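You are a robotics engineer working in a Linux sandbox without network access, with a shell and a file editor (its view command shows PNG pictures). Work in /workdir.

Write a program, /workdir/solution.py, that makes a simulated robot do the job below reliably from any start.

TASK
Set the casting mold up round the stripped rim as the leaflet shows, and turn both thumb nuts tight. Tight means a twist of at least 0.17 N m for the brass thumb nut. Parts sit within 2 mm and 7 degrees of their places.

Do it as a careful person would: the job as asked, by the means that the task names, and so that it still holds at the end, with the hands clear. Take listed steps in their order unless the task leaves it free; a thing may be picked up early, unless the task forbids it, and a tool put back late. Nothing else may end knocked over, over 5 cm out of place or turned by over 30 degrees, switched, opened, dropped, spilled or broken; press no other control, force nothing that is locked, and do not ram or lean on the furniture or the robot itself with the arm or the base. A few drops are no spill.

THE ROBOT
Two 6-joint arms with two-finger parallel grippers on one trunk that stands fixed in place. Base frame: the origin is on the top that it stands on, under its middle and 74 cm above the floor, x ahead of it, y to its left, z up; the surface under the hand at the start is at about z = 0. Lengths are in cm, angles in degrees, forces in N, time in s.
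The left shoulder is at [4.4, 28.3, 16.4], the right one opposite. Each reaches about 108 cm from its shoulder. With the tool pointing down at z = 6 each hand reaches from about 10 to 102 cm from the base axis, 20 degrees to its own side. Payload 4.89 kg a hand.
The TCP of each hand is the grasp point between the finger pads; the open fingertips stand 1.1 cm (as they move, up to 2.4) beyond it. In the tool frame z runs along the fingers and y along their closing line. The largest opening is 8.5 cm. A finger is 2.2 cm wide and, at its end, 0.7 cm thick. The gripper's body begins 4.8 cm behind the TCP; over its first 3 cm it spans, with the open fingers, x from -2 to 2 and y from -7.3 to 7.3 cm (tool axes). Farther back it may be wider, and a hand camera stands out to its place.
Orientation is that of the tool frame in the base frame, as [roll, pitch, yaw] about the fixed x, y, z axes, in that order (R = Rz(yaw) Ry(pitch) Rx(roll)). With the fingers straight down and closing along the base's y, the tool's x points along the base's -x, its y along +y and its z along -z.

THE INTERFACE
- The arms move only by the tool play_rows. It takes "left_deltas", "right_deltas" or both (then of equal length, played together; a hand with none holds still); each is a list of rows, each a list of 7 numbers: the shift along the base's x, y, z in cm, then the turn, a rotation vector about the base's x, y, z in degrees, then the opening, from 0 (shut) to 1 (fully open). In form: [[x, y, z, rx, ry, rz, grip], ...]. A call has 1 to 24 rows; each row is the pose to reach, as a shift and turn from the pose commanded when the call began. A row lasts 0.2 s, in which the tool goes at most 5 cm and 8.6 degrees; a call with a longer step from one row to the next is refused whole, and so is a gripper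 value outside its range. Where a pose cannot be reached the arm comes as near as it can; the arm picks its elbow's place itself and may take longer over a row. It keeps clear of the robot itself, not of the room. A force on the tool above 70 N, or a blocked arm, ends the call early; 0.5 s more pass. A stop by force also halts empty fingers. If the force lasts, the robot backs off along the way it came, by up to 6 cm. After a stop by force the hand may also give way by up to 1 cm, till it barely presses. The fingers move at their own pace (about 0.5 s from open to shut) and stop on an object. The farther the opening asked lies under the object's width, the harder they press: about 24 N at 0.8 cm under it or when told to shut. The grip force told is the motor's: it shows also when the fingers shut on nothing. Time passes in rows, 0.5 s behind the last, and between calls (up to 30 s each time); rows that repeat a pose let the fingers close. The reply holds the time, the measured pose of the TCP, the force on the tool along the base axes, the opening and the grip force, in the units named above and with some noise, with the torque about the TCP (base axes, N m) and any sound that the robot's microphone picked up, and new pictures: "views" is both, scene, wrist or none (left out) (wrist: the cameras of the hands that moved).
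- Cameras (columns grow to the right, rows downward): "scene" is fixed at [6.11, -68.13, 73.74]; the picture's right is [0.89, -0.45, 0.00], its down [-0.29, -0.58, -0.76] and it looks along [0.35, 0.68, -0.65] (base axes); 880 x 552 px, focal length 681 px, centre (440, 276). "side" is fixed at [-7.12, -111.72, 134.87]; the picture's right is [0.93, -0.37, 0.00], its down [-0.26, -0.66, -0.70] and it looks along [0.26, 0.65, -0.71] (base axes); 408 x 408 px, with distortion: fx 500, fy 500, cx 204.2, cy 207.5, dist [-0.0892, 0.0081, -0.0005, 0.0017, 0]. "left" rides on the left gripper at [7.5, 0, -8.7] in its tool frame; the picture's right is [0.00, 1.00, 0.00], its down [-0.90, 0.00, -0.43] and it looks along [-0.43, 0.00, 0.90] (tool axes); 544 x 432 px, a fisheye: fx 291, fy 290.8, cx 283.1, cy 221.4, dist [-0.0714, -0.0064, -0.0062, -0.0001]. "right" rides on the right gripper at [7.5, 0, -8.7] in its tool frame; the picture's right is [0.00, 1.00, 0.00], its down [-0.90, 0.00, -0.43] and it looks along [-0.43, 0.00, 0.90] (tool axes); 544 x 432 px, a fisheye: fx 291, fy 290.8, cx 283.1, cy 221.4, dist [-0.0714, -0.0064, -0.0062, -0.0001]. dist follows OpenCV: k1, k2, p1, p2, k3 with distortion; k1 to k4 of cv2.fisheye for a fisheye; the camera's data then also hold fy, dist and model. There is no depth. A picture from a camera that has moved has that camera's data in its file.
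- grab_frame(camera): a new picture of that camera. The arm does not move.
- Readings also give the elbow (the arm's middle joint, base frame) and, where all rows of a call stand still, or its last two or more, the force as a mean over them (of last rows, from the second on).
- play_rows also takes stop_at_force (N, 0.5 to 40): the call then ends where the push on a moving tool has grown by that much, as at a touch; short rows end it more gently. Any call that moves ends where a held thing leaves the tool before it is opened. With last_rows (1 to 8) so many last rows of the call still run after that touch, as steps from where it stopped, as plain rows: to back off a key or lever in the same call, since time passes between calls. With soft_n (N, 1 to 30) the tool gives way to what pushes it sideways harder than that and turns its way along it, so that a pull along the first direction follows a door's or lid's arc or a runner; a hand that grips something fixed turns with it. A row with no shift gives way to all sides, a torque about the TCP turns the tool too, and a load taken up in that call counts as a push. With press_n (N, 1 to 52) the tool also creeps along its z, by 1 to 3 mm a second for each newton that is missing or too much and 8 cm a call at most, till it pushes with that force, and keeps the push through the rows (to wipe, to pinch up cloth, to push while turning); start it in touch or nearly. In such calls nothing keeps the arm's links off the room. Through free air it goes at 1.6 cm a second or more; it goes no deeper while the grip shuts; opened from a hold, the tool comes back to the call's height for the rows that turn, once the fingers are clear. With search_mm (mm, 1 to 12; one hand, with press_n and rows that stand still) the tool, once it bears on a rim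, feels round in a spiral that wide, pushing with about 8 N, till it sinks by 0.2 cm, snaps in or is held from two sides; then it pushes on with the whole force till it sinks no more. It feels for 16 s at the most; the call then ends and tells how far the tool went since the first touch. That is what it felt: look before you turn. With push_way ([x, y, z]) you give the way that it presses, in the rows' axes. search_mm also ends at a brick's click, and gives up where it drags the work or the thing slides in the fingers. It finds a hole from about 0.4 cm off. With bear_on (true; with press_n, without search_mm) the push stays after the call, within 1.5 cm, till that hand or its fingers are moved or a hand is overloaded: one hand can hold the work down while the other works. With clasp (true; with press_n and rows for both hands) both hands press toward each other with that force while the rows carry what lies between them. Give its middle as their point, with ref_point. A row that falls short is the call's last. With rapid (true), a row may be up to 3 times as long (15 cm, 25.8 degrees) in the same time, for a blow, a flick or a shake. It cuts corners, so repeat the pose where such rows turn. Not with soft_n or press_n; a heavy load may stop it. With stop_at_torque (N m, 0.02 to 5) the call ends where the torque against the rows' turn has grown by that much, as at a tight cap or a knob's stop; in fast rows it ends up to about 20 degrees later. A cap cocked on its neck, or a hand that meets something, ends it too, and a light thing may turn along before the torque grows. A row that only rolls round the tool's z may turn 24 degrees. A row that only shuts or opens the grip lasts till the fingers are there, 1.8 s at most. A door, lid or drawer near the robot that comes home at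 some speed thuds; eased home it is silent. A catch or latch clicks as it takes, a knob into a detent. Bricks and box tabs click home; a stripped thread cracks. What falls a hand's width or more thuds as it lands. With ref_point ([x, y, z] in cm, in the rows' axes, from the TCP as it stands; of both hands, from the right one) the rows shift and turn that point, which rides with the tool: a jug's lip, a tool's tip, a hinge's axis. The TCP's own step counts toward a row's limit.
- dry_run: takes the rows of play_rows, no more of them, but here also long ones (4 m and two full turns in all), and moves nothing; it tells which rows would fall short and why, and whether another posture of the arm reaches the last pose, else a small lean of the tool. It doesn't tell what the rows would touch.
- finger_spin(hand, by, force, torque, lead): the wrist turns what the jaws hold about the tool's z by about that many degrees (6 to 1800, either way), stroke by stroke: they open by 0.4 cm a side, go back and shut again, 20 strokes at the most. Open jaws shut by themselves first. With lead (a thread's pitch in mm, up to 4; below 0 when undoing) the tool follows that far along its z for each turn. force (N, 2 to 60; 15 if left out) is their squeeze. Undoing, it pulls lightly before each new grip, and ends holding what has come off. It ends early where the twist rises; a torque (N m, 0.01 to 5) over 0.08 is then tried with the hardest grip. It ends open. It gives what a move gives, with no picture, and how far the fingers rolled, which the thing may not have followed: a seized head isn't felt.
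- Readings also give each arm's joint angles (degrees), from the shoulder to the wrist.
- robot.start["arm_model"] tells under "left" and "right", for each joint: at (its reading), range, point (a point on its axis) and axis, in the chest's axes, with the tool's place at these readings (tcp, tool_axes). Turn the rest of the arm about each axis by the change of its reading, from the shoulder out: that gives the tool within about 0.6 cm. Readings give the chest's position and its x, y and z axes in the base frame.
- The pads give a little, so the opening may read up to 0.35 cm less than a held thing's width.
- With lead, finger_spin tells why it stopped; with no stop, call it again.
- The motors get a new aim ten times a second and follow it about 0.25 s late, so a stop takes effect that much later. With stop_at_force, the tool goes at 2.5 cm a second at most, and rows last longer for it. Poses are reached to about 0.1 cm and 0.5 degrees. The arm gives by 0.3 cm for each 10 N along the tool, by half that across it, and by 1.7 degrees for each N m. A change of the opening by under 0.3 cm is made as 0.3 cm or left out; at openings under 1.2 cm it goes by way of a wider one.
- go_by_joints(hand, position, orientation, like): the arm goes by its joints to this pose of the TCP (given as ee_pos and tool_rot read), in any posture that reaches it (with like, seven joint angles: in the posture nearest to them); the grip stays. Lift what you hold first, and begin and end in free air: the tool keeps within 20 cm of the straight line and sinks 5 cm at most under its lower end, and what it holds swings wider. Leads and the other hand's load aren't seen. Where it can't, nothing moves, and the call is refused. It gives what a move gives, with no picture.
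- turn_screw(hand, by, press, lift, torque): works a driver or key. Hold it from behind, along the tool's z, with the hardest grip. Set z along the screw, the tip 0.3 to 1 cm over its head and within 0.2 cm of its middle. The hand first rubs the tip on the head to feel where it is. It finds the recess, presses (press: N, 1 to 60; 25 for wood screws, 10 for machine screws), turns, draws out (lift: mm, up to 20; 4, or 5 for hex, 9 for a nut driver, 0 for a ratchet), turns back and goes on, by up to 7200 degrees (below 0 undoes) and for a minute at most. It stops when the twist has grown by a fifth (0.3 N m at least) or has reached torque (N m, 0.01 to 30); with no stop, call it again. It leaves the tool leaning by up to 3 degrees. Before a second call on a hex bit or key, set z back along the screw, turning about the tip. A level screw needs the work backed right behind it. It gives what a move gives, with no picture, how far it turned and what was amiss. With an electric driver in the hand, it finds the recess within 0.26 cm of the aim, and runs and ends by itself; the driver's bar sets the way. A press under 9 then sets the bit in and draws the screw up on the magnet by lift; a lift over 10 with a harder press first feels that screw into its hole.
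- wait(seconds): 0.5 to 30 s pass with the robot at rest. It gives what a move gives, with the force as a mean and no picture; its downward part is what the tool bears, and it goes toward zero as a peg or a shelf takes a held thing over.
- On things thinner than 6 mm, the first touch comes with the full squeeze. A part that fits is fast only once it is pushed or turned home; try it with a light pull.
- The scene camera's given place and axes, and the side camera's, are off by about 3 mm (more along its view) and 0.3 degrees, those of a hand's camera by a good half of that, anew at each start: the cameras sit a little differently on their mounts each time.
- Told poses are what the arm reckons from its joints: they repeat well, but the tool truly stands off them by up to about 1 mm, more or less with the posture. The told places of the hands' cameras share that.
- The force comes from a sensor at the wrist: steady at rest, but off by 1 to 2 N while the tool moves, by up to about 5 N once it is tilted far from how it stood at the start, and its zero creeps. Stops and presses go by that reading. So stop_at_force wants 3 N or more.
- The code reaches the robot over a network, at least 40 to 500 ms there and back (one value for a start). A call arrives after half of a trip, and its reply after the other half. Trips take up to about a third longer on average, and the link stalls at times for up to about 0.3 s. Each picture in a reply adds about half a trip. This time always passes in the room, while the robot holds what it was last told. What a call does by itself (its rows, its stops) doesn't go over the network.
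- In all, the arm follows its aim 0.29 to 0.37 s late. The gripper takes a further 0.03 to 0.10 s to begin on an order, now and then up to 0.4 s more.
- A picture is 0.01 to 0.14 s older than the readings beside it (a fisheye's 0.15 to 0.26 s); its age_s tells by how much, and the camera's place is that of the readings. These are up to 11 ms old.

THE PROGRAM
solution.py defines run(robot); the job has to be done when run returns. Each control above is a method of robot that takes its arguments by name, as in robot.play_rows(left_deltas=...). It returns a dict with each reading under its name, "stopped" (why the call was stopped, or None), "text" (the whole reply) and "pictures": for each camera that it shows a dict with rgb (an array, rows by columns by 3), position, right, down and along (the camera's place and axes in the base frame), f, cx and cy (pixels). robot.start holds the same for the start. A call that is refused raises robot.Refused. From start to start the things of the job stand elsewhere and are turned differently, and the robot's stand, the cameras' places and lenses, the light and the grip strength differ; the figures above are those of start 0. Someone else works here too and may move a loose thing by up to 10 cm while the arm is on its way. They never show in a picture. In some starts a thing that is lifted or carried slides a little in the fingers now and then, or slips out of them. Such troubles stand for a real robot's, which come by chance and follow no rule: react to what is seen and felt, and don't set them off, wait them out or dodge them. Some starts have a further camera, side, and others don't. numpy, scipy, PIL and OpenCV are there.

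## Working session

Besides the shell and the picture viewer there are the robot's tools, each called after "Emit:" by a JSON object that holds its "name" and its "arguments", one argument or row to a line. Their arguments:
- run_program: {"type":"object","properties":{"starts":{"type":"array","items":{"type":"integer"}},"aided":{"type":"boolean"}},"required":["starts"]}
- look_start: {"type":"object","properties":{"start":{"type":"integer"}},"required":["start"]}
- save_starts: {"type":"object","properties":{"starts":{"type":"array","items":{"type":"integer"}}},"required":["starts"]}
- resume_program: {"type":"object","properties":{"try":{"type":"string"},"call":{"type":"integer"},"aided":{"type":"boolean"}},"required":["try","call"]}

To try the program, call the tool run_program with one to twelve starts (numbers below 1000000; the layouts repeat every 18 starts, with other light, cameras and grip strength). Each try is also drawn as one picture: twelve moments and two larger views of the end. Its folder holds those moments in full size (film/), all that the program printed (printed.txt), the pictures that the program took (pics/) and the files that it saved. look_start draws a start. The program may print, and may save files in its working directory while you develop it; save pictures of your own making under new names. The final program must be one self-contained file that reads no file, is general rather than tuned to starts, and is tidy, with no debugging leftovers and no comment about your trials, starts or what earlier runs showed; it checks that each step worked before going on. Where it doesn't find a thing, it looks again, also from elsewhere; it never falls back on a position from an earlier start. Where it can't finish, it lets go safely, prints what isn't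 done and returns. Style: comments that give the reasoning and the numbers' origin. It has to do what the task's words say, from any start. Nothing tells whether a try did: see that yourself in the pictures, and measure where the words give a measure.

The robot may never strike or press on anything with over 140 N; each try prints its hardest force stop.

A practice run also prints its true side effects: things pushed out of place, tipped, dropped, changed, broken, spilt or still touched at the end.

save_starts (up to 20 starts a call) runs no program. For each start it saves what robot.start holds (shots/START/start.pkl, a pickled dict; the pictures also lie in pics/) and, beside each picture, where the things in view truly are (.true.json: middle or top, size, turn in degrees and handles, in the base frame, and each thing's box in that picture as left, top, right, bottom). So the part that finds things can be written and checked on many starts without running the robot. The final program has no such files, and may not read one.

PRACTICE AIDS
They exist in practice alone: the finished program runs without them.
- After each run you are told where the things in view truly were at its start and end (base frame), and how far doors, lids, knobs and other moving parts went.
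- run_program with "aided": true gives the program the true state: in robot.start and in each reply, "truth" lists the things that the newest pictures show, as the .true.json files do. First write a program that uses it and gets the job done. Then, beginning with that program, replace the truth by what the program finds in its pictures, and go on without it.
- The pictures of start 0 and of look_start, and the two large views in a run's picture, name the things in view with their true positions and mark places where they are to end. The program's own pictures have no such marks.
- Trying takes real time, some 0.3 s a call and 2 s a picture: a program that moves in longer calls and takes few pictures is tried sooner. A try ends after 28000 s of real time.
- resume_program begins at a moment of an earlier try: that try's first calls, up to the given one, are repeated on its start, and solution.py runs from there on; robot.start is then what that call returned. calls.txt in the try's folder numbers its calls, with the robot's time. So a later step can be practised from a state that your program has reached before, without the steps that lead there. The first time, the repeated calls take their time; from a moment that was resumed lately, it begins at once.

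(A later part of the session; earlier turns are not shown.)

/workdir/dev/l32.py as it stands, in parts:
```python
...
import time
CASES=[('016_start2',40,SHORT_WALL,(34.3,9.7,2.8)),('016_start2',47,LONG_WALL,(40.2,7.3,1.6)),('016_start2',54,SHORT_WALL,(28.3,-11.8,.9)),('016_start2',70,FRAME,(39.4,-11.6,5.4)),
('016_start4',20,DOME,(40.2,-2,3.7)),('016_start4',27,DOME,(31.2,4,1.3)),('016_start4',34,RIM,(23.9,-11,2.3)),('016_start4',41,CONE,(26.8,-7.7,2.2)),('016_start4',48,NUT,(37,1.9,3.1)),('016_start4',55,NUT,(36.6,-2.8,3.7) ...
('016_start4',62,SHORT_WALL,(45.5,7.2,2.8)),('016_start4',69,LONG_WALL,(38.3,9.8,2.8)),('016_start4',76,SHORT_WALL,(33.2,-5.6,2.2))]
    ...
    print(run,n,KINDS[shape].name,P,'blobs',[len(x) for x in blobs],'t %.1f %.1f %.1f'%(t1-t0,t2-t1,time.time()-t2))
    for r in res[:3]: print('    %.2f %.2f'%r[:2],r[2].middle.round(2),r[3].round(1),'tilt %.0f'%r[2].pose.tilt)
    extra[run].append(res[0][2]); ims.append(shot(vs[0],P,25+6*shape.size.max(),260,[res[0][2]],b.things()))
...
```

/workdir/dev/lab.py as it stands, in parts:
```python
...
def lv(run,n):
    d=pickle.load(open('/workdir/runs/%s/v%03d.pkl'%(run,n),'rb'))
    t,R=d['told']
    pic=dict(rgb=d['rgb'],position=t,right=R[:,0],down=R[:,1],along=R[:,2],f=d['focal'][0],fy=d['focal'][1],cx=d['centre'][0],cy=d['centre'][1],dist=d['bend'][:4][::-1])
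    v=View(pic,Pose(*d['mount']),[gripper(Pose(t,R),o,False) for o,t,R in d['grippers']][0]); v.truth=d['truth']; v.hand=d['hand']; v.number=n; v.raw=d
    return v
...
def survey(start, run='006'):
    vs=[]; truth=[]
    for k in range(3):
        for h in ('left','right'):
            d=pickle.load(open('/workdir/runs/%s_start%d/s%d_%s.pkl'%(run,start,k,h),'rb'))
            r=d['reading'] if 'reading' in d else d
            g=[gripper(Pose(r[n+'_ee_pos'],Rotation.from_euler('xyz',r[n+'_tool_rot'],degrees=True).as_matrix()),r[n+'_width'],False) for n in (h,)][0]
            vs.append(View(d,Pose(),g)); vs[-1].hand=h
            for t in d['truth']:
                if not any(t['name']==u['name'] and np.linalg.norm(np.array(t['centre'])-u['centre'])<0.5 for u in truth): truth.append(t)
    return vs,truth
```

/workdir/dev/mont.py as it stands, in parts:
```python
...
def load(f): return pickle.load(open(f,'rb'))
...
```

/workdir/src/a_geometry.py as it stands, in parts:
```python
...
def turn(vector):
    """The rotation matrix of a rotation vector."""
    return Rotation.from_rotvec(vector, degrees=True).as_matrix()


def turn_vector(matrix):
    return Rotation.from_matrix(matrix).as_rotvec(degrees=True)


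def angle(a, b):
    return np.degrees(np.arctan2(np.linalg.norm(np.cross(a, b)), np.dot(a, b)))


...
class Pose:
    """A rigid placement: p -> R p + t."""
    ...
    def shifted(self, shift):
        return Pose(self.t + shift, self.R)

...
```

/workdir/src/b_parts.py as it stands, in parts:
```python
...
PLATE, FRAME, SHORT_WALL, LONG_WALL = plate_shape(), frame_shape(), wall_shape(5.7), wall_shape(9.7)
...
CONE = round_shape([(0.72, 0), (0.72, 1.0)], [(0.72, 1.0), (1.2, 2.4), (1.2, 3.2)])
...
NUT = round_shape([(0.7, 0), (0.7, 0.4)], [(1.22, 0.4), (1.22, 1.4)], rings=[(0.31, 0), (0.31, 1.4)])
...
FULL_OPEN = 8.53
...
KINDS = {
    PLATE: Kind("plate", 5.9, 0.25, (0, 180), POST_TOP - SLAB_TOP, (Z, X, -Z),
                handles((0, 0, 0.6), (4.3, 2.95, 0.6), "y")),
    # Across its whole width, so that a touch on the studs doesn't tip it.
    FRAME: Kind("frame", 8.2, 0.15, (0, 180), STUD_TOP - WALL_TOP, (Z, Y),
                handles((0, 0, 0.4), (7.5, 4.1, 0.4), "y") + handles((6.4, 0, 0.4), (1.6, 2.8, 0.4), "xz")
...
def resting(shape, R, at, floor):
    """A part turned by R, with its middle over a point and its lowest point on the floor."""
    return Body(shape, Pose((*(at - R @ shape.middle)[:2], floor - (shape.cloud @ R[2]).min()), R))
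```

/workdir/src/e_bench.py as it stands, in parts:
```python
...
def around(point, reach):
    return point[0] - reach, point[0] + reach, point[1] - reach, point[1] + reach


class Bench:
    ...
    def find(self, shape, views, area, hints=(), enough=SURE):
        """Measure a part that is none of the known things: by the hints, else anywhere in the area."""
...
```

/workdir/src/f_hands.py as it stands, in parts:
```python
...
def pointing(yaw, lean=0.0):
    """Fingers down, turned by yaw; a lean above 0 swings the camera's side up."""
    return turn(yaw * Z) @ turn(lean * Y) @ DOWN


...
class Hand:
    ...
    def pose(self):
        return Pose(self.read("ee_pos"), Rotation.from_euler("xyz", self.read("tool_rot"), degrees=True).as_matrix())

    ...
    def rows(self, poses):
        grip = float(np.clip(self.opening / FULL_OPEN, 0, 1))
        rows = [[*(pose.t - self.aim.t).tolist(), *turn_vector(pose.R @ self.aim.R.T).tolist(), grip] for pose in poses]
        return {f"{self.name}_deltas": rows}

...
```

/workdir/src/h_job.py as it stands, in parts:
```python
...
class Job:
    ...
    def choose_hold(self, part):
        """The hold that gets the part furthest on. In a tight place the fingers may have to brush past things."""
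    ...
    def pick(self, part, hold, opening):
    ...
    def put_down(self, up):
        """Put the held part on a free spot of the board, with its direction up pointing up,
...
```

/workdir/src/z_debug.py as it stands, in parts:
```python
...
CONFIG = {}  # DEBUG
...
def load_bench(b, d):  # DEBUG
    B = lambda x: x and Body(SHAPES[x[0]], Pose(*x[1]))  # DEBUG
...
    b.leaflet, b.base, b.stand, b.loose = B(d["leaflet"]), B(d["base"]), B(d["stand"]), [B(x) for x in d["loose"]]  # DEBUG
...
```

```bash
            # Slowly at the end: it may hang lower than it was taken, and a fingertip may touch first.
            hand.feel((goal.shifted(0.8 * Z), 0.2), (goal.shifted(-0.3 * Z), 0.06), force=3)
            log("  touched at %.2f" % (hand.pose.t[2] - goal.t[2]), hand.width, hand.read("contact_force"))  # DEBUG
            return self.let_go()
        raise Trouble("there is no room to put it down")

    # --- Building ------------------------------------------------------------------------

    def tool_at(self, step, yaw):
        """The tool's pose with the held part in its seat, turned by yaw."""
        return self.bench.seat(step).pose @ level(0, 0, 0, yaw) @ self.load.pose.inv()

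    def choose_yaw(self, step):
        """How to turn the part in its seat so that the fingers have room, and hide least of the base."""
        hand, shape, options = self.hand, self.load.shape, []
        for yaw in ANY if shape in ROUND else (0,) if shape is PLATE else (0, 180):
            pose = self.tool_at(step, yaw).shifted(Z * (KINDS[shape].rest + 0.15))
            gap = min(self.room(pose, 0.5, opening, stretch=4.0) for opening in (hand.width, opening_for(hand.width)))
            drawback = (0.005 * apart(pose(CAMERA_AT), self.bench.base.middle) + 10 * (abs(hand.roll(pose)) > 160)
                        + abs(hand.roll(pose) - hand.roll(hand.aim)) / 4000)
            options.append((drawback - gap, yaw))
        return min(options)[1]

    def line_up(self, step, yaw):
        """Hold the part 1.2 cm over where it would first touch. One picture then shows both the base and how the
        part sits in the fingers, in which it may have slid down. Returns the tool's pose at the seat."""
        hand, shape = self.hand, self.load.shape
        for _ in range(3):
            hover = self.tool_at(step, yaw).shifted(Z * (KINDS[shape].entry + 1.2))
            view = hand.look(*self.route(hover))
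            self.check_load()
            parts = [Body(shape, hand.pose @ self.load.pose.shifted(slid * Z)) for slid in (0, 0.35, 0.7, 1.05)]
            # The pads leave it no play across them; it can only shift and swing between them.
            for part in parts:
                fit([view], [part], [np.array([0.06, 0.04, 0.15, 0.2, 1.2, 0.3])], (), FINE, hand.pose.R)
            supports = [support([view], part) for part in parts]
            best = np.argmax([found.margin + 2 * (k == 0) for k, found in enumerate(supports)])
            before = self.load.middle  # DEBUG
            if supports[best].share > 0.4:
                self.load.pose = hand.pose.inv() @ parts[best].pose
            log("  in hand", view.number, (self.load.middle - before).round(2), "tilt %.1f" % (hand.pose @ self.load.pose).tilt, ["%d/%d" % found for found in supports])  # DEBUG
            self.bench.measure([view], [Body(shape, hand.pose @ self.load.pose), *self.bench.loose])
            goal = self.tool_at(step, yaw)
            if apart(goal.t, hover.t) < 0.3:
                return goal
        raise Trouble("it could not be lined up")

    def insert(self, step):
        """Lower the held part into its seat and let go. Its play is about 0.05 cm, no more than the arm's
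        scatter, so where it catches on the way in, the hand feels round for the hole."""
        hand, kind = self.hand, KINDS[self.load.shape]
        yaw = self.choose_yaw(step)
        for _ in range(2):
            goal = self.line_up(step, yaw)
            legs = [(kind.entry + 0.3, 0.2), (kind.entry - 0.35, 0.1), (kind.rest + 0.4, 0.3), (kind.rest - 0.3, 0.1)]
            hand.feel(*((goal.shifted(z * Z), pace) for z, pace in (legs if kind.entry - kind.rest > 1 else legs[::3])))
            short = lambda: hand.pose.t[2] - goal.t[2] - kind.rest
            log("  down", (goal.R.T @ (hand.pose.t - goal.t)).round(2), "short %.2f" % short(), show(hand.pose))  # DEBUG
            caught = short() < 0.2 or (self.gripping(self.hold) and hand.search())
            log("  search", (goal.R.T @ (hand.pose.t - goal.t)).round(2), "short %.2f" % short(), caught, hand.width) if "search" in LOG["last"] else 0  # DEBUG
            # Whether it really sits is seen afterwards.
            if caught or short() < max(0.35, (kind.entry - kind.rest) / 2) or not self.gripping(self.hold):
                return self.let_go()
            hand.move(hand.aim.at_height(goal.t[2] + kind.entry + 1.2))
        raise Trouble("it doesn't go into its place")

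    def tighten(self, step, nut):
        """Run a nut down its stud, six turns, and on until the wrist feels the twist."""
        hand, kind = self.hand, KINDS[NUT]
        at = self.bench.seat(step).pose.at_height(nut.pose.t[2] + kind.tip + fingertip(kind.width)).t
        grasp = Pose(at, pointing(hand.bearing(at)))
        hand.opening = opening_for(kind.width)
        hand.move(*self.route(grasp.shifted(2.5 * Z)), settle=1)
        if hand.feel((grasp, 0.3)):
            raise Trouble("a finger met something on the way down")
        # A call makes about three turns.
        for _ in range(4):
            reply = hand.call("finger_spin", hand=hand.name, by=1080, lead=PITCH, torque=TWIST)
            hand.aim, hand.opening = hand.pose, hand.width
            self.twisted[step] = "torque asked for" in reply["text"]
            log("  spin", reply["fingers rolled"], reply["stopped"], show(hand.pose), hand.width)  # DEBUG
            if self.twisted[step]:
                break
        hand.move(hand.aim.shifted(3 * Z))

    def advance(self, step):
        """Look at the step's part, and either find the step done or make the next move with it."""
        part = self.inspect(step, self.candidate(step))
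        height = self.bench.over_seat(step, part)
        log("  part", show(part.pose), "over seat %.2f" % height)  # DEBUG
        if height < 0.3 and (part.shape is not NUT or self.twisted.get(step)):
            self.bench.accept(step, part)
        # A nut that is on its thread must not be pulled at, whatever the pictures say.
        elif part.shape is NUT and (height < 0.9 or (step in self.twisted
                                                     and apart(part.middle, self.bench.seat(step).middle) < 0.5)):
            self.tighten(step, part)
        else:
            hold, opening = self.choose_hold(part)
            self.pick(part, hold, opening)
            if hold.up is None:
                self.insert(step)
            else:
                self.put_down(hold.up)

    # --- The whole -------------------------------------------------------------------------

    def free_hand(self):
        """After trouble: put down what is still held, or note where it fell from, and get the hand up."""
        hand = self.hand
        if self.load and self.gripping(self.hold):
            part = Body(self.load.shape, hand.pose @ self.load.pose)
            ups = KINDS[part.shape].ups
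            self.put_down(ups[0] if self.hold.up is None else min(ups, key=lambda up: angle(part.pose.R @ up, Z)))
        elif self.load:
            self.bench.loose.append(Body(self.load.shape, hand.pose @ self.load.pose))
            self.load = None
        hand.move(hand.aim.at_height(max(hand.aim.t[2], 16)))

    def run(self):
        names = [KINDS[shape].name for shape, _ in STEPS]
        to_do = lambda: [step for step in range(len(STEPS)) if step not in self.bench.placed]
        tries, troubled = collections.Counter(), False
        log_start(self)  # DEBUG
        while to_do() and tries[step := to_do()[0]] < TRIES:
            tries[step] += 1
            try:
                log_step(self, step, names[step])  # DEBUG
                if troubled:
                    self.free_hand()
                self.idle.swing_to(PARKED)
                troubled = False
                self.advance(step)
            except Trouble as trouble:
                print(f"{names[step]}: {trouble}")
                troubled = True
        try:
            self.free_hand()
        except Trouble as trouble:
            print(f"leaving the work: {trouble}")
        print("Not done: " + ", ".join(names[step] for step in to_do()) if to_do()
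              else "The mold is set up and both nuts are tight.")


def run(robot):
    Job(robot).run()
E
sed -i 's/^import functools/import collections\nimport functools/' src/a_geometry.py
cat > src/z_debug.py <<'E'


import os, pickle, time  # DEBUG
LOG = {"n": 0, "calls": 0, "t0": time.process_time(), "last": ""}  # DEBUG
CONFIG = {}  # DEBUG
def log(*a): print(*a, flush=True)  # DEBUG
def log_call(hand, control, arguments, reply):  # DEBUG
    if control == "dry_run":  # DEBUG
        if "fall short" in reply["text"]: print("   dry", hand.name, np.round(list(arguments.values())[0][-1], 0), reply["text"][:200].replace("\n", " "), file=open("trace.txt", "a"))  # DEBUG
        return  # DEBUG
    LOG["calls"] += 1; LOG["clock"] = reply["clock"]; LOG["last"] = " ".join(arguments)  # DEBUG
    with open("trace.txt", "a") as f: print(LOG["calls"], reply["clock"], hand.name, control, {k: (len(v) if "deltas" in k else v) for k, v in arguments.items()}, show(hand.pose), hand.width, hand.read("contact_force"), [l[:300] for l in reply["text"].split("\n") if not l.startswith(("left_", "right_", "left j", "right j", "chest", "truth", "clock"))], file=f)  # DEBUG
def log_view(hand, view):  # DEBUG
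    LOG["n"] += 1; view.number = LOG["n"]; m = hand.mount or Pose()  # DEBUG
    pickle.dump(dict(rgb=view.image.astype(np.uint8), told=(view.told.t, view.told.R), mount=(m.t, m.R), hand=hand.name, grippers=[(hand.width, hand.pose.t, hand.pose.R)], truth=hand.readings.get("truth"), focal=view.focal, centre=view.centre, bend=view.bend, clock=LOG["clock"]), open("v%03d.pkl" % LOG["n"], "wb"))  # DEBUG
def show(p):  # DEBUG
    return "(%.2f %.2f %.2f | %.1f %.1f %.1f)" % (*p.t, *Rotation.from_matrix(p.R).as_euler("xyz", degrees=True))  # DEBUG
SHAPES = {k: v for k, v in dict(globals()).items() if isinstance(v, Shape)}  # DEBUG
def shape_name(s): return next((k for k, v in SHAPES.items() if v is s), None)  # DEBUG
def log_bench(b):  # DEBUG
    log("bench base", show(b.base.pose), "stand", b.stand and show(b.stand.pose), "leaflet", b.leaflet and show(b.leaflet.pose), "board x %.1f" % b.board.points()[:, 0].min())  # DEBUG
    log("  ", "; ".join("%s %.1f %.1f" % (shape_name(p.shape), *p.middle[:2]) + (" t%.0f" % p.pose.tilt) * (p.pose.tilt > 5) for p in b.loose))  # DEBUG
GUESSES = []  # DEBUG
def log_guess(part, *a): GUESSES.append((*a, part))  # DEBUG
def log_fits(shape, views, fits):  # DEBUG
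    if len(views) < 5 and not CONFIG.get("quiet"):  # DEBUG
        best = sorted(GUESSES, key=lambda g: -g[0])[:1]  # DEBUG
        log("  find", views[0].number, shape_name(shape), "guesses", len(GUESSES), ["%.2f/%.2f%s t%.0f" % (f.merit, f.share, "free" * (f.slack is FREE), f.part.pose.tilt) for f in sorted(fits, key=lambda f: -f.merit)[:3]] or ["none: %.2f %.2f col %.2f bad %d flat %d" % g[:5] for g in best])  # DEBUG
    if not CONFIG.get("keep"): GUESSES.clear()  # DEBUG
def dump_state(job):  # DEBUG
    b = job.bench; P = lambda p: p and (p.t, p.R); B = lambda x: x and (shape_name(x.shape), P(x.pose))  # DEBUG
    return dict(hand=job.hand.name, hands={h.name: (P(h.mount), P(h.aim), h.opening) for h in (job.hand, job.idle)}, board=b.board and b.board.shape.solids[0].points[:8], leaflet=B(b.leaflet), base=B(b.base), stand=B(b.stand), loose=[B(x) for x in b.loose], placed={k: P(p) for k, p in b.placed.items()}, load=B(job.load), view=LOG["n"], twisted=job.twisted, stale=b.stale, calls=LOG["calls"])  # DEBUG
def load_bench(b, d):  # DEBUG
    B = lambda x: x and Body(SHAPES[x[0]], Pose(*x[1]))  # DEBUG
    b.board = block(d["board"][:4, :2], -1, BOARD_THICK, 0.5); ends = b.board.points()[:, 1]; b.stale = d.get("stale", False)  # DEBUG
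    b.sides = [block(rectangle(10, 80, end, end + way * 40), 0, 15, 5.0) for end, way in ((ends.max() + 2, 1), (ends.min() - 1, -1))]  # DEBUG
    b.leaflet, b.base, b.stand, b.loose = B(d["leaflet"]), B(d["base"]), B(d["stand"]), [B(x) for x in d["loose"]]  # DEBUG
    b.placed = {k: Pose(*p) for k, p in d["placed"].items()} if isinstance(d["placed"], dict) else {k: Pose(*p) for k, (s, p) in enumerate(d["placed"])}  # DEBUG
def load_state(job, d):  # DEBUG
    if job.hand.name != d["hand"]: job.hand, job.idle = job.idle, job.hand  # DEBUG
    for h in (job.hand, job.idle):  # DEBUG
        m, a, h.opening = d["hands"][h.name]; h.mount, h.aim = m and Pose(*m), Pose(*a)  # DEBUG
    load_bench(job.bench, d); job.twisted = d.get("twisted", {})  # DEBUG
    if d["load"]: job.bench.loose.append(Body(SHAPES[d["load"][0]], job.hand.pose @ Pose(*d["load"][1])))  # DEBUG
class Finished(Exception): pass  # DEBUG
def log_step(job, step, what):  # DEBUG
    if step >= CONFIG.get("last", 99): raise SystemExit  # DEBUG
    log("==", step, what, "clock", LOG.get("clock"), "view", LOG["n"], "cpu %.0f" % (time.process_time() - LOG["t0"]))  # DEBUG
    pickle.dump(dump_state(job), open("state_%03d.pkl" % LOG["n"], "wb"))  # DEBUG
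def log_start(job):  # DEBUG
    if CONFIG.get("state"): load_state(job, pickle.load(open(CONFIG["state"], "rb")))  # DEBUG
    start = int("".join(c for c in os.getcwd().split("start")[-1] if c.isdigit()) or 0)  # DEBUG
    drops = list(CONFIG.get("drops", {}).get(start, ())); rng = np.random.default_rng(start); line_up = job.line_up  # DEBUG
    def dropping(step, yaw):  # DEBUG
        if step not in drops: return line_up(step, yaw)  # DEBUG
        drops.remove(step); hand = job.hand; grip = hand.opening  # DEBUG
        a, b, c = job.route(job.tool_at(step, yaw).shifted(Z * (KINDS[job.load.shape].entry + 1.2))); hand.move(a)  # DEBUG
        poses = hand.way(a, b, 4.2)[:22]; cut = int(rng.uniform(0.3, 1.0) * len(poses)); rows = hand.rows((poses + poses[-1:] * 2)[:cut + 3])  # DEBUG
        for r in rows[hand.name + "_deltas"][cut:]: r[6] = min(1, (job.hold.width + 0.8) / FULL_OPEN)  # DEBUG
        hand.call("play_rows", **rows); hand.aim = hand.pose; log("  INJECTED DROP at", show(hand.pose)); job.hold = job.hold._replace(width=-5)  # DEBUG
        raise Trouble("dropped on purpose")  # DEBUG
    job.line_up = dropping  # DEBUG
E
ls src; ./build.sh dev; cat dev/undefined.py | head -30; python3 dev/undefined.py
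```

```text
nogit
a_geometry.py
b_parts.py
c_vision.py
d_finding.py
e_bench.py
f_hands.py
g_holds.py
h_job.py
z_debug.py
1800 solution.py
import ast, sys, builtins, symtable
src = open(sys.argv[1] if len(sys.argv) > 1 else "solution.py").read()
top = symtable.symtable(src, "s", "exec")
defined = {s.get_name() for s in top.get_symbols() if s.is_assigned() or s.is_imported() or s.is_namespace()} | set(dir(builtins))
used = set()
def walk(t):
    for s in t.get_symbols():
        if s.is_global() and s.is_referenced():
            used.add(s.get_name())
            if s.get_name() not in defined: print("undefined", s.get_name(), "in", t.get_name(), t.get_lineno())
        if t.get_type() == "function" and s.is_local() and s.is_assigned() and not s.is_referenced() and s.get_name() != "_" and not any(s.get_name() in [x.get_name() for x in c.get_symbols()] for c in t.get_children()):
            print("unused local", s.get_name(), "in", t.get_name(), t.get_lineno())
    for c in t.get_children(): walk(c)
walk(top)
print("unused globals:", sorted(n for n in defined - set(dir(builtins)) - used if not any(isinstance(x, ast.Name) and x.id == n and isinstance(x.ctx, ast.Load) for x in ast.walk(ast.parse(src)))))
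tree = ast.parse(src)
attrs = {x.attr for x in ast.walk(tree) if isinstance(x, ast.Attribute)}
print("unused methods:", [f.name for c in ast.walk(tree) if isinstance(c, ast.ClassDef) for f in c.body if isinstance(f, ast.FunctionDef) and f.name not in attrs and not f.name.startswith("__")])
print("long lines:", [i + 1 for i, l in enumerate(src.split("\n")) if len(l) > 120 and not l.endswith("# DEBUG")])
unused local power in __init__ 716
unused local colour in matches 751
unused local points in unlike 852
unused local rays in floors 908
unused local floors in rests 982
unused local alike in guesses 1012
unused local y in find_parts 1049
unused local grip in rows 1166
unused local reach in building_holds 1256
unused local drawback in turning_holds 1268
unused local tip in turning_holds 1268
unused local width in turning_holds 1268
unused local above in look_at 1378
unused local s in load_bench 1770
unused local grip in dropping 1791
unused local c in dropping 1791
unused globals: ['Finished', 'run']
unused methods: []
long lines: [648, 840, 1287, 1521]
```

```bash
cd /workdir; cat > dev/l38.py <<'E'
from lab import *
from l32 import CASES
import time
start=pickle.load(open('../shots/5/start.pkl','rb'))
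class Mock:
    Refused=KeyError
    def __init__(s): s.start=dict(start); s.r=dict(start); s.n=0
    def dry_run(s,**k): s.n+=1; return {'text':'ok'}
    def play_rows(s,**k):
        name='left' if 'left_deltas' in k else 'right'; rows=k[name+'_deltas']; h=job.hand
        prev=[0]*6
        for r in rows:
            assert np.linalg.norm(np.array(r[:3])-prev[:3])<5 and np.linalg.norm(turn_vector(turn(r[3:6])@turn(prev[3:6]).T))<8.6,(prev,r); prev=r
        r=rows[-1]; p=Pose(h.aim.t+r[:3],turn(r[3:6])@h.aim.R)
        w=r[6]*FULL_OPEN; w=max(w,s.width) if s.width else w
        return {name+'_ee_pos':p.t,name+'_tool_rot':Rotation.from_matrix(p.R).as_euler('xyz',degrees=True),name+'_width':w,'stopped':None,'text':'','clock':0}
CONFIG['quiet']=1
extra={}
os.chdir('/tmp')
for run,n,shape,P in CASES+[('016_start2',54,PLATE,'flip'),('016_start4',27,NUT,'flip'),('016_start4',27,CONE,'flip'),('016_start4',27,CONE,'lie')]:
    rob=Mock(); rob.width=0; job=Job(rob); b=job.bench; load_bench(b,pickle.load(open('/workdir/runs/%s/drop_%d.pkl'%(run,n),'rb')))
    job.hand.aim=Pose((32,0,16),pointing(0)); job.hand.opening=FULL_OPEN
    if isinstance(P,str): part=resting(shape,turn(30*Z)@turn((180 if P=='flip' else 80)*Y),np.array((26,2,0.)),0.6)
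    else:
        part=b.find(shape,[lv(run,n+k) for k in (1,2,3)],around(P,12))
    b.loose.append(part); print('---',run,n,KINDS[shape].name,'tilt %.0f'%part.pose.tilt)
    for k in range(4):
        t0=time.time(); rob.n=0
        try:
            hold,opening=job.choose_hold(part)
            print('   hold up',hold.up is not None and hold.up.round(1),'w',hold.width,opening,'draw %.2f lean %.0f cam %.0f'%(hold.drawback,angle(hold.tool.R[:,2],-Z),angle(hold.tool.R[:,0],Z)-90),'t %.1f'%(time.time()-t0),end='')
            if hold.up is None: print(); break
            rob.width=hold.width; S.log=lambda *a:print(*a,end='') if 'put' in a[0] else 0
            job.pick(part,hold,opening); job.put_down(hold.up); rob.width=0; part=b.loose[-1]; part.pose=part.pose.shifted(0.3*Z); print(' t %.1f'%(time.time()-t0),'dry',rob.n)
        except Trouble as e: print('TROUBLE',e,'t %.1f'%(time.time()-t0)); break
E
cd dev; python3 l38.py 2>&1 | cut -c1-230
```

```text
/workdir/dev/l38.py:34: UserWarning: Gimbal lock detected. Setting third angle to zero since it is not possible to uniquely determine all angles.
  job.pick(part,hold,opening); job.put_down(hold.up); rob.width=0; part=b.loose[-1]; part.pose=part.pose.shifted(0.3*Z); print(' t %.1f'%(time.time()-t0),'dry',rob.n)
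--- 016_start2 40 short wall tilt 0
   hold up False w 5.7 6.7 draw 0.00 lean 0 cam 0 t 0.0
--- 016_start2 47 long wall tilt 89
   hold up [0. 1. 0.] w 4.4 5.4 draw -1.16 lean 8 cam 8 t 2.7  put down (42.89 12.37 0.85 | 90.0 -0.0 106.7) tool (45.00 13.00 2.99 | -180.0 -0.0 106.7) picky True t 3.1 dry 3
   hold up [1. 0. 0.] w 4.4 5.4 draw 0.05 lean 40 cam 40 t 0.3  put down (44.37 15.11 5.45 | 106.7 -90.0 0.0) tool (42.83 12.35 6.63 | 180.0 -50.0 16.7) picky True t 1.0 dry 4
   hold up [0. 0. 1.] w 0.5 1.5 draw -0.73 lean 50 cam -50 t 0.5  put down (46.00 13.00 0.60 | -0.0 0.0 -73.3) tool (45.60 14.33 6.63 | -180.0 40.0 106.7) picky True t 0.7 dry 3
   hold up False w 0.5 1.5 draw 0.00 lean 0 cam -0 t 0.0
--- 016_start2 54 short wall tilt 90
   hold up [0. 0. 1.] w 5.7 6.7 draw -0.28 lean 40 cam 40 t 0.6  put down (22.00 2.00 0.60 | 0.0 -0.0 -122.8) tool (23.76 0.86 3.34 | -180.0 -50.0 147.2) picky True t 0.8 dry 3
   hold up False w 5.7 6.7 draw 0.00 lean 0 cam 0 t 0.0
--- 016_start2 70 frame tilt 34
   hold up False w 8.2 8.53 draw 0.00 lean 34 cam -34 t 0.0
--- 016_start4 20 dome tilt 93
   hold up [ 1.   0.  -0.1] w 1.4 2.4 draw -1.12 lean 10 cam -10 t 0.7  put down (25.80 -1.07 1.35 | -180.0 -87.0 175.2) tool (25.21 -1.02 3.64 | 180.0 -10.0 -4.8) picky True t 1.6 dry 7
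   hold up [0. 0. 1.] w 1.4 2.4 draw 0.34 lean 53 cam -53 t 0.1  put down (24.00 0.00 0.60 | 0.0 0.0 85.2) tool (23.85 -1.83 3.06 | 180.0 40.0 -94.8) picky True t 0.3 dry 3
   hold up False w 1.4 2.4 draw 0.00 lean 0 cam 0 t 0.2
--- 016_start4 27 dome tilt 93
   hold up [0. 0. 1.] w 1.4 2.4 draw 0.34 lean 53 cam -53 t 0.1  put down (25.00 2.00 0.60 | -0.0 0.0 42.7) tool (26.35 3.25 3.06 | 180.0 40.0 42.7) picky True t 0.4 dry 3
   hold up False w 1.4 2.4 draw 0.00 lean 0 cam -0 t 0.2
--- 016_start4 34 rim tilt 90
   hold up [0. 0. 1.] w 3.5 4.5 draw -0.88 lean 50 cam -50 t 0.4  put down (25.00 -15.00 0.60 | 0.0 -0.0 120.3) tool (24.54 -14.21 3.22 | -180.0 40.0 120.3) picky True t 0.6 dry 3
   hold up False w 3.5 4.5 draw 0.00 lean 0 cam 0 t 0.2
--- 016_start4 41 cone tilt 0
   hold up False w 2.4 3.4 draw 0.00 lean 0 cam -0 t 0.2
--- 016_start4 48 nut tilt 90
   hold up [0. 0. 1.] w 2.4 3.4 draw -0.24 lean 40 cam 40 t 3.8  put down (45.00 13.00 0.60 | 0.0 0.0 27.0) tool (43.49 12.23 3.10 | -180.0 -50.0 27.0) picky True t 4.3 dry 3
   hold up False w 2.4 3.4 draw 0.00 lean 0 cam -0 t 0.2
--- 016_start4 55 nut tilt 0
   hold up False w 2.4 3.4 draw 0.00 lean 0 cam 0 t 0.5
--- 016_start4 62 short wall tilt 0
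   hold up False w 5.7 6.7 draw 0.00 lean 0 cam -0 t 0.0
--- 016_start4 69 long wall tilt 0
   hold up False w 0.5 1.5 draw 0.00 lean 0 cam 0 t 0.0
--- 016_start4 76 short wall tilt 0
   hold up [0. 0. 1.] w 0.5 1.5 draw -1.15 lean 0 cam -0 t 1.5  put down (45.00 13.00 0.60 | -0.0 -0.0 -90.7) tool (45.00 13.00 4.14 | 180.0 -0.0 -90.7) picky True t 1.7 dry 3
   hold up False w 5.7 6.7 draw 0.00 lean 0 cam -0 t 0.0
--- 016_start2 54 plate tilt 180
   hold up [1. 0. 0.] w 5.9 6.9 draw -0.87 lean 40 cam 40 t 0.5  put down (25.52 4.30 5.55 | 30.0 -90.0 0.0) tool (26.63 4.94 6.10 | -180.0 -50.0 -150.0) picky True t 0.7 dry 3
   hold up [0. 0. 1.] w 5.9 6.9 draw -0.87 lean 50 cam -50 t 0.4  put down (23.00 3.00 0.60 | -0.0 0.0 30.0) tool (23.47 3.27 3.08 | 180.0 40.0 30.0) picky True t 0.6 dry 3
   hold up False w 5.9 6.9 draw 0.00 lean 0 cam 0 t 0.0
--- 016_start4 27 nut tilt 180
   hold up [1. 0. 0.] w 2.4 3.4 draw -0.16 lean 50 cam -50 t 0.8  put down (24.39 1.65 1.82 | -150.0 -90.0 0.0) tool (23.43 1.09 3.25 | 180.0 40.0 -150.0) picky True t 1.1 dry 3
   hold up [0. 0. 1.] w 2.4 3.4 draw -0.52 lean 40 cam 40 t 0.5  put down (25.00 2.00 0.60 | 0.0 0.0 -150.0) tool (23.77 1.29 3.06 | 180.0 -50.0 30.0) picky True t 0.8 dry 3
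   hold up False w 2.4 3.4 draw 0.00 lean 0 cam 0 t 0.2
--- 016_start4 27 cone tilt 180
   hold up [-0. -0. -1.] w 2.4 3.4 draw -0.53 lean 0 cam 0 t 0.6  put down (25.00 2.00 3.80 | 180.0 0.0 -0.0) tool (25.75 2.00 3.17 | 180.0 0.0 180.0) picky False t 13.3 dry 151
   hold up [-0. -0. -1.] w 2.4 3.4 draw -0.53 lean 0 cam 0 t 0.6  put down (25.00 2.00 3.80 | 180.0 0.0 4.1) tool (25.75 2.05 3.17 | -180.0 0.0 -175.9) picky False t 13.0 dry 153
   hold up [-0. -0. -1.] w 2.4 3.4 draw -0.53 lean 0 cam 0 t 0.6  put down (24.00 2.00 3.80 | -180.0 0.0 -177.8) tool (23.25 1.97 3.17 | -180.0 0.0 -177.8) picky False t 13.0 dry 149
   hold up [-0. -0. -1.] w 2.4 3.4 draw -0.53 lean 0 cam 0 t 0.6  put down (25.00 2.00 3.80 | 180.0 0.0 6.8) tool (25.75 2.09 3.17 | -180.0 -0.0 -173.2) picky False t 12.9 dry 150
--- 016_start4 27 cone tilt 80
   hold up [0. 0. 1.] w 2.4 3.4 draw -0.51 lean 40 cam -40 t 0.7  put down (25.00 2.00 0.60 | 0.0 -0.0 -150.0) tool (23.38 1.07 4.46 | -180.0 40.0 -150.0) picky True t 0.9 dry 3
   hold up False w 2.4 3.4 draw 0.00 lean 0 cam -0 t 0.2
```

```bash
cd /workdir; ls; ls src dev runs | head -150; cat build.sh; wc -l src/*.py solution.py
```

```text
build.sh
dev
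pics
runs
shots
solution.py
src
start0
dev:
base.py
cam.py
exp1.py
exp2.py
exp3.py
exp4.py
exp5.py
exp6.py
f_old.py
fitlab.py
g_old.py
l20.py
l21.py
l22.py
l23.py
l24.py
l25.py
l30.py
l31.py
l32.py
l33.py
l34.py
l35.py
l36.py
l37.py
l38.py
lab.py
lab_head.py
m_base.py
m_rest.py
mont.py
src_v1
undefined.py

runs:
002_start8
003_start0
004_start0
005_start0
006_start0
006_start1
006_start10
006_start11
006_start2
006_start3
006_start4
006_start5
006_start6
006_start7
006_start8
006_start9
007_start0
008_start0
009_start0
010_start0
011_start0
012_start0
013_start0
014_start0
015_start0
015_start3
015_start5
015_start6
016_start0
016_start1
016_start2
016_start4

src:
a_geometry.py
b_parts.py
c_vision.py
d_finding.py
e_bench.py
f_hands.py
g_holds.py
h_job.py
z_debug.py
#!/bin/bash
# usage: build.sh exp <file> | dev ['python lines'] | final
cd /workdir
case $1 in
 exp) cat src/[0a-y]_*.py src/z_debug.py $2 > solution.py;;
 dev) (cat src/[0a-y]_*.py src/z_debug.py; echo "$2") > solution.py;;
 final) cat src/[0a-y]_*.py | grep -v '# DEBUG$' > solution.py;;
esac
python3 -c "import ast;ast.parse(open('solution.py').read())" && wc -l solution.py
   274 src/a_geometry.py
   239 src/b_parts.py
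   158 src/c_vision.py
   186 src/d_finding.py
   219 src/e_bench.py
   154 src/f_hands.py
    92 src/g_holds.py
   415 src/h_job.py
    62 src/z_debug.py
  1800 solution.py
  3599 total
```

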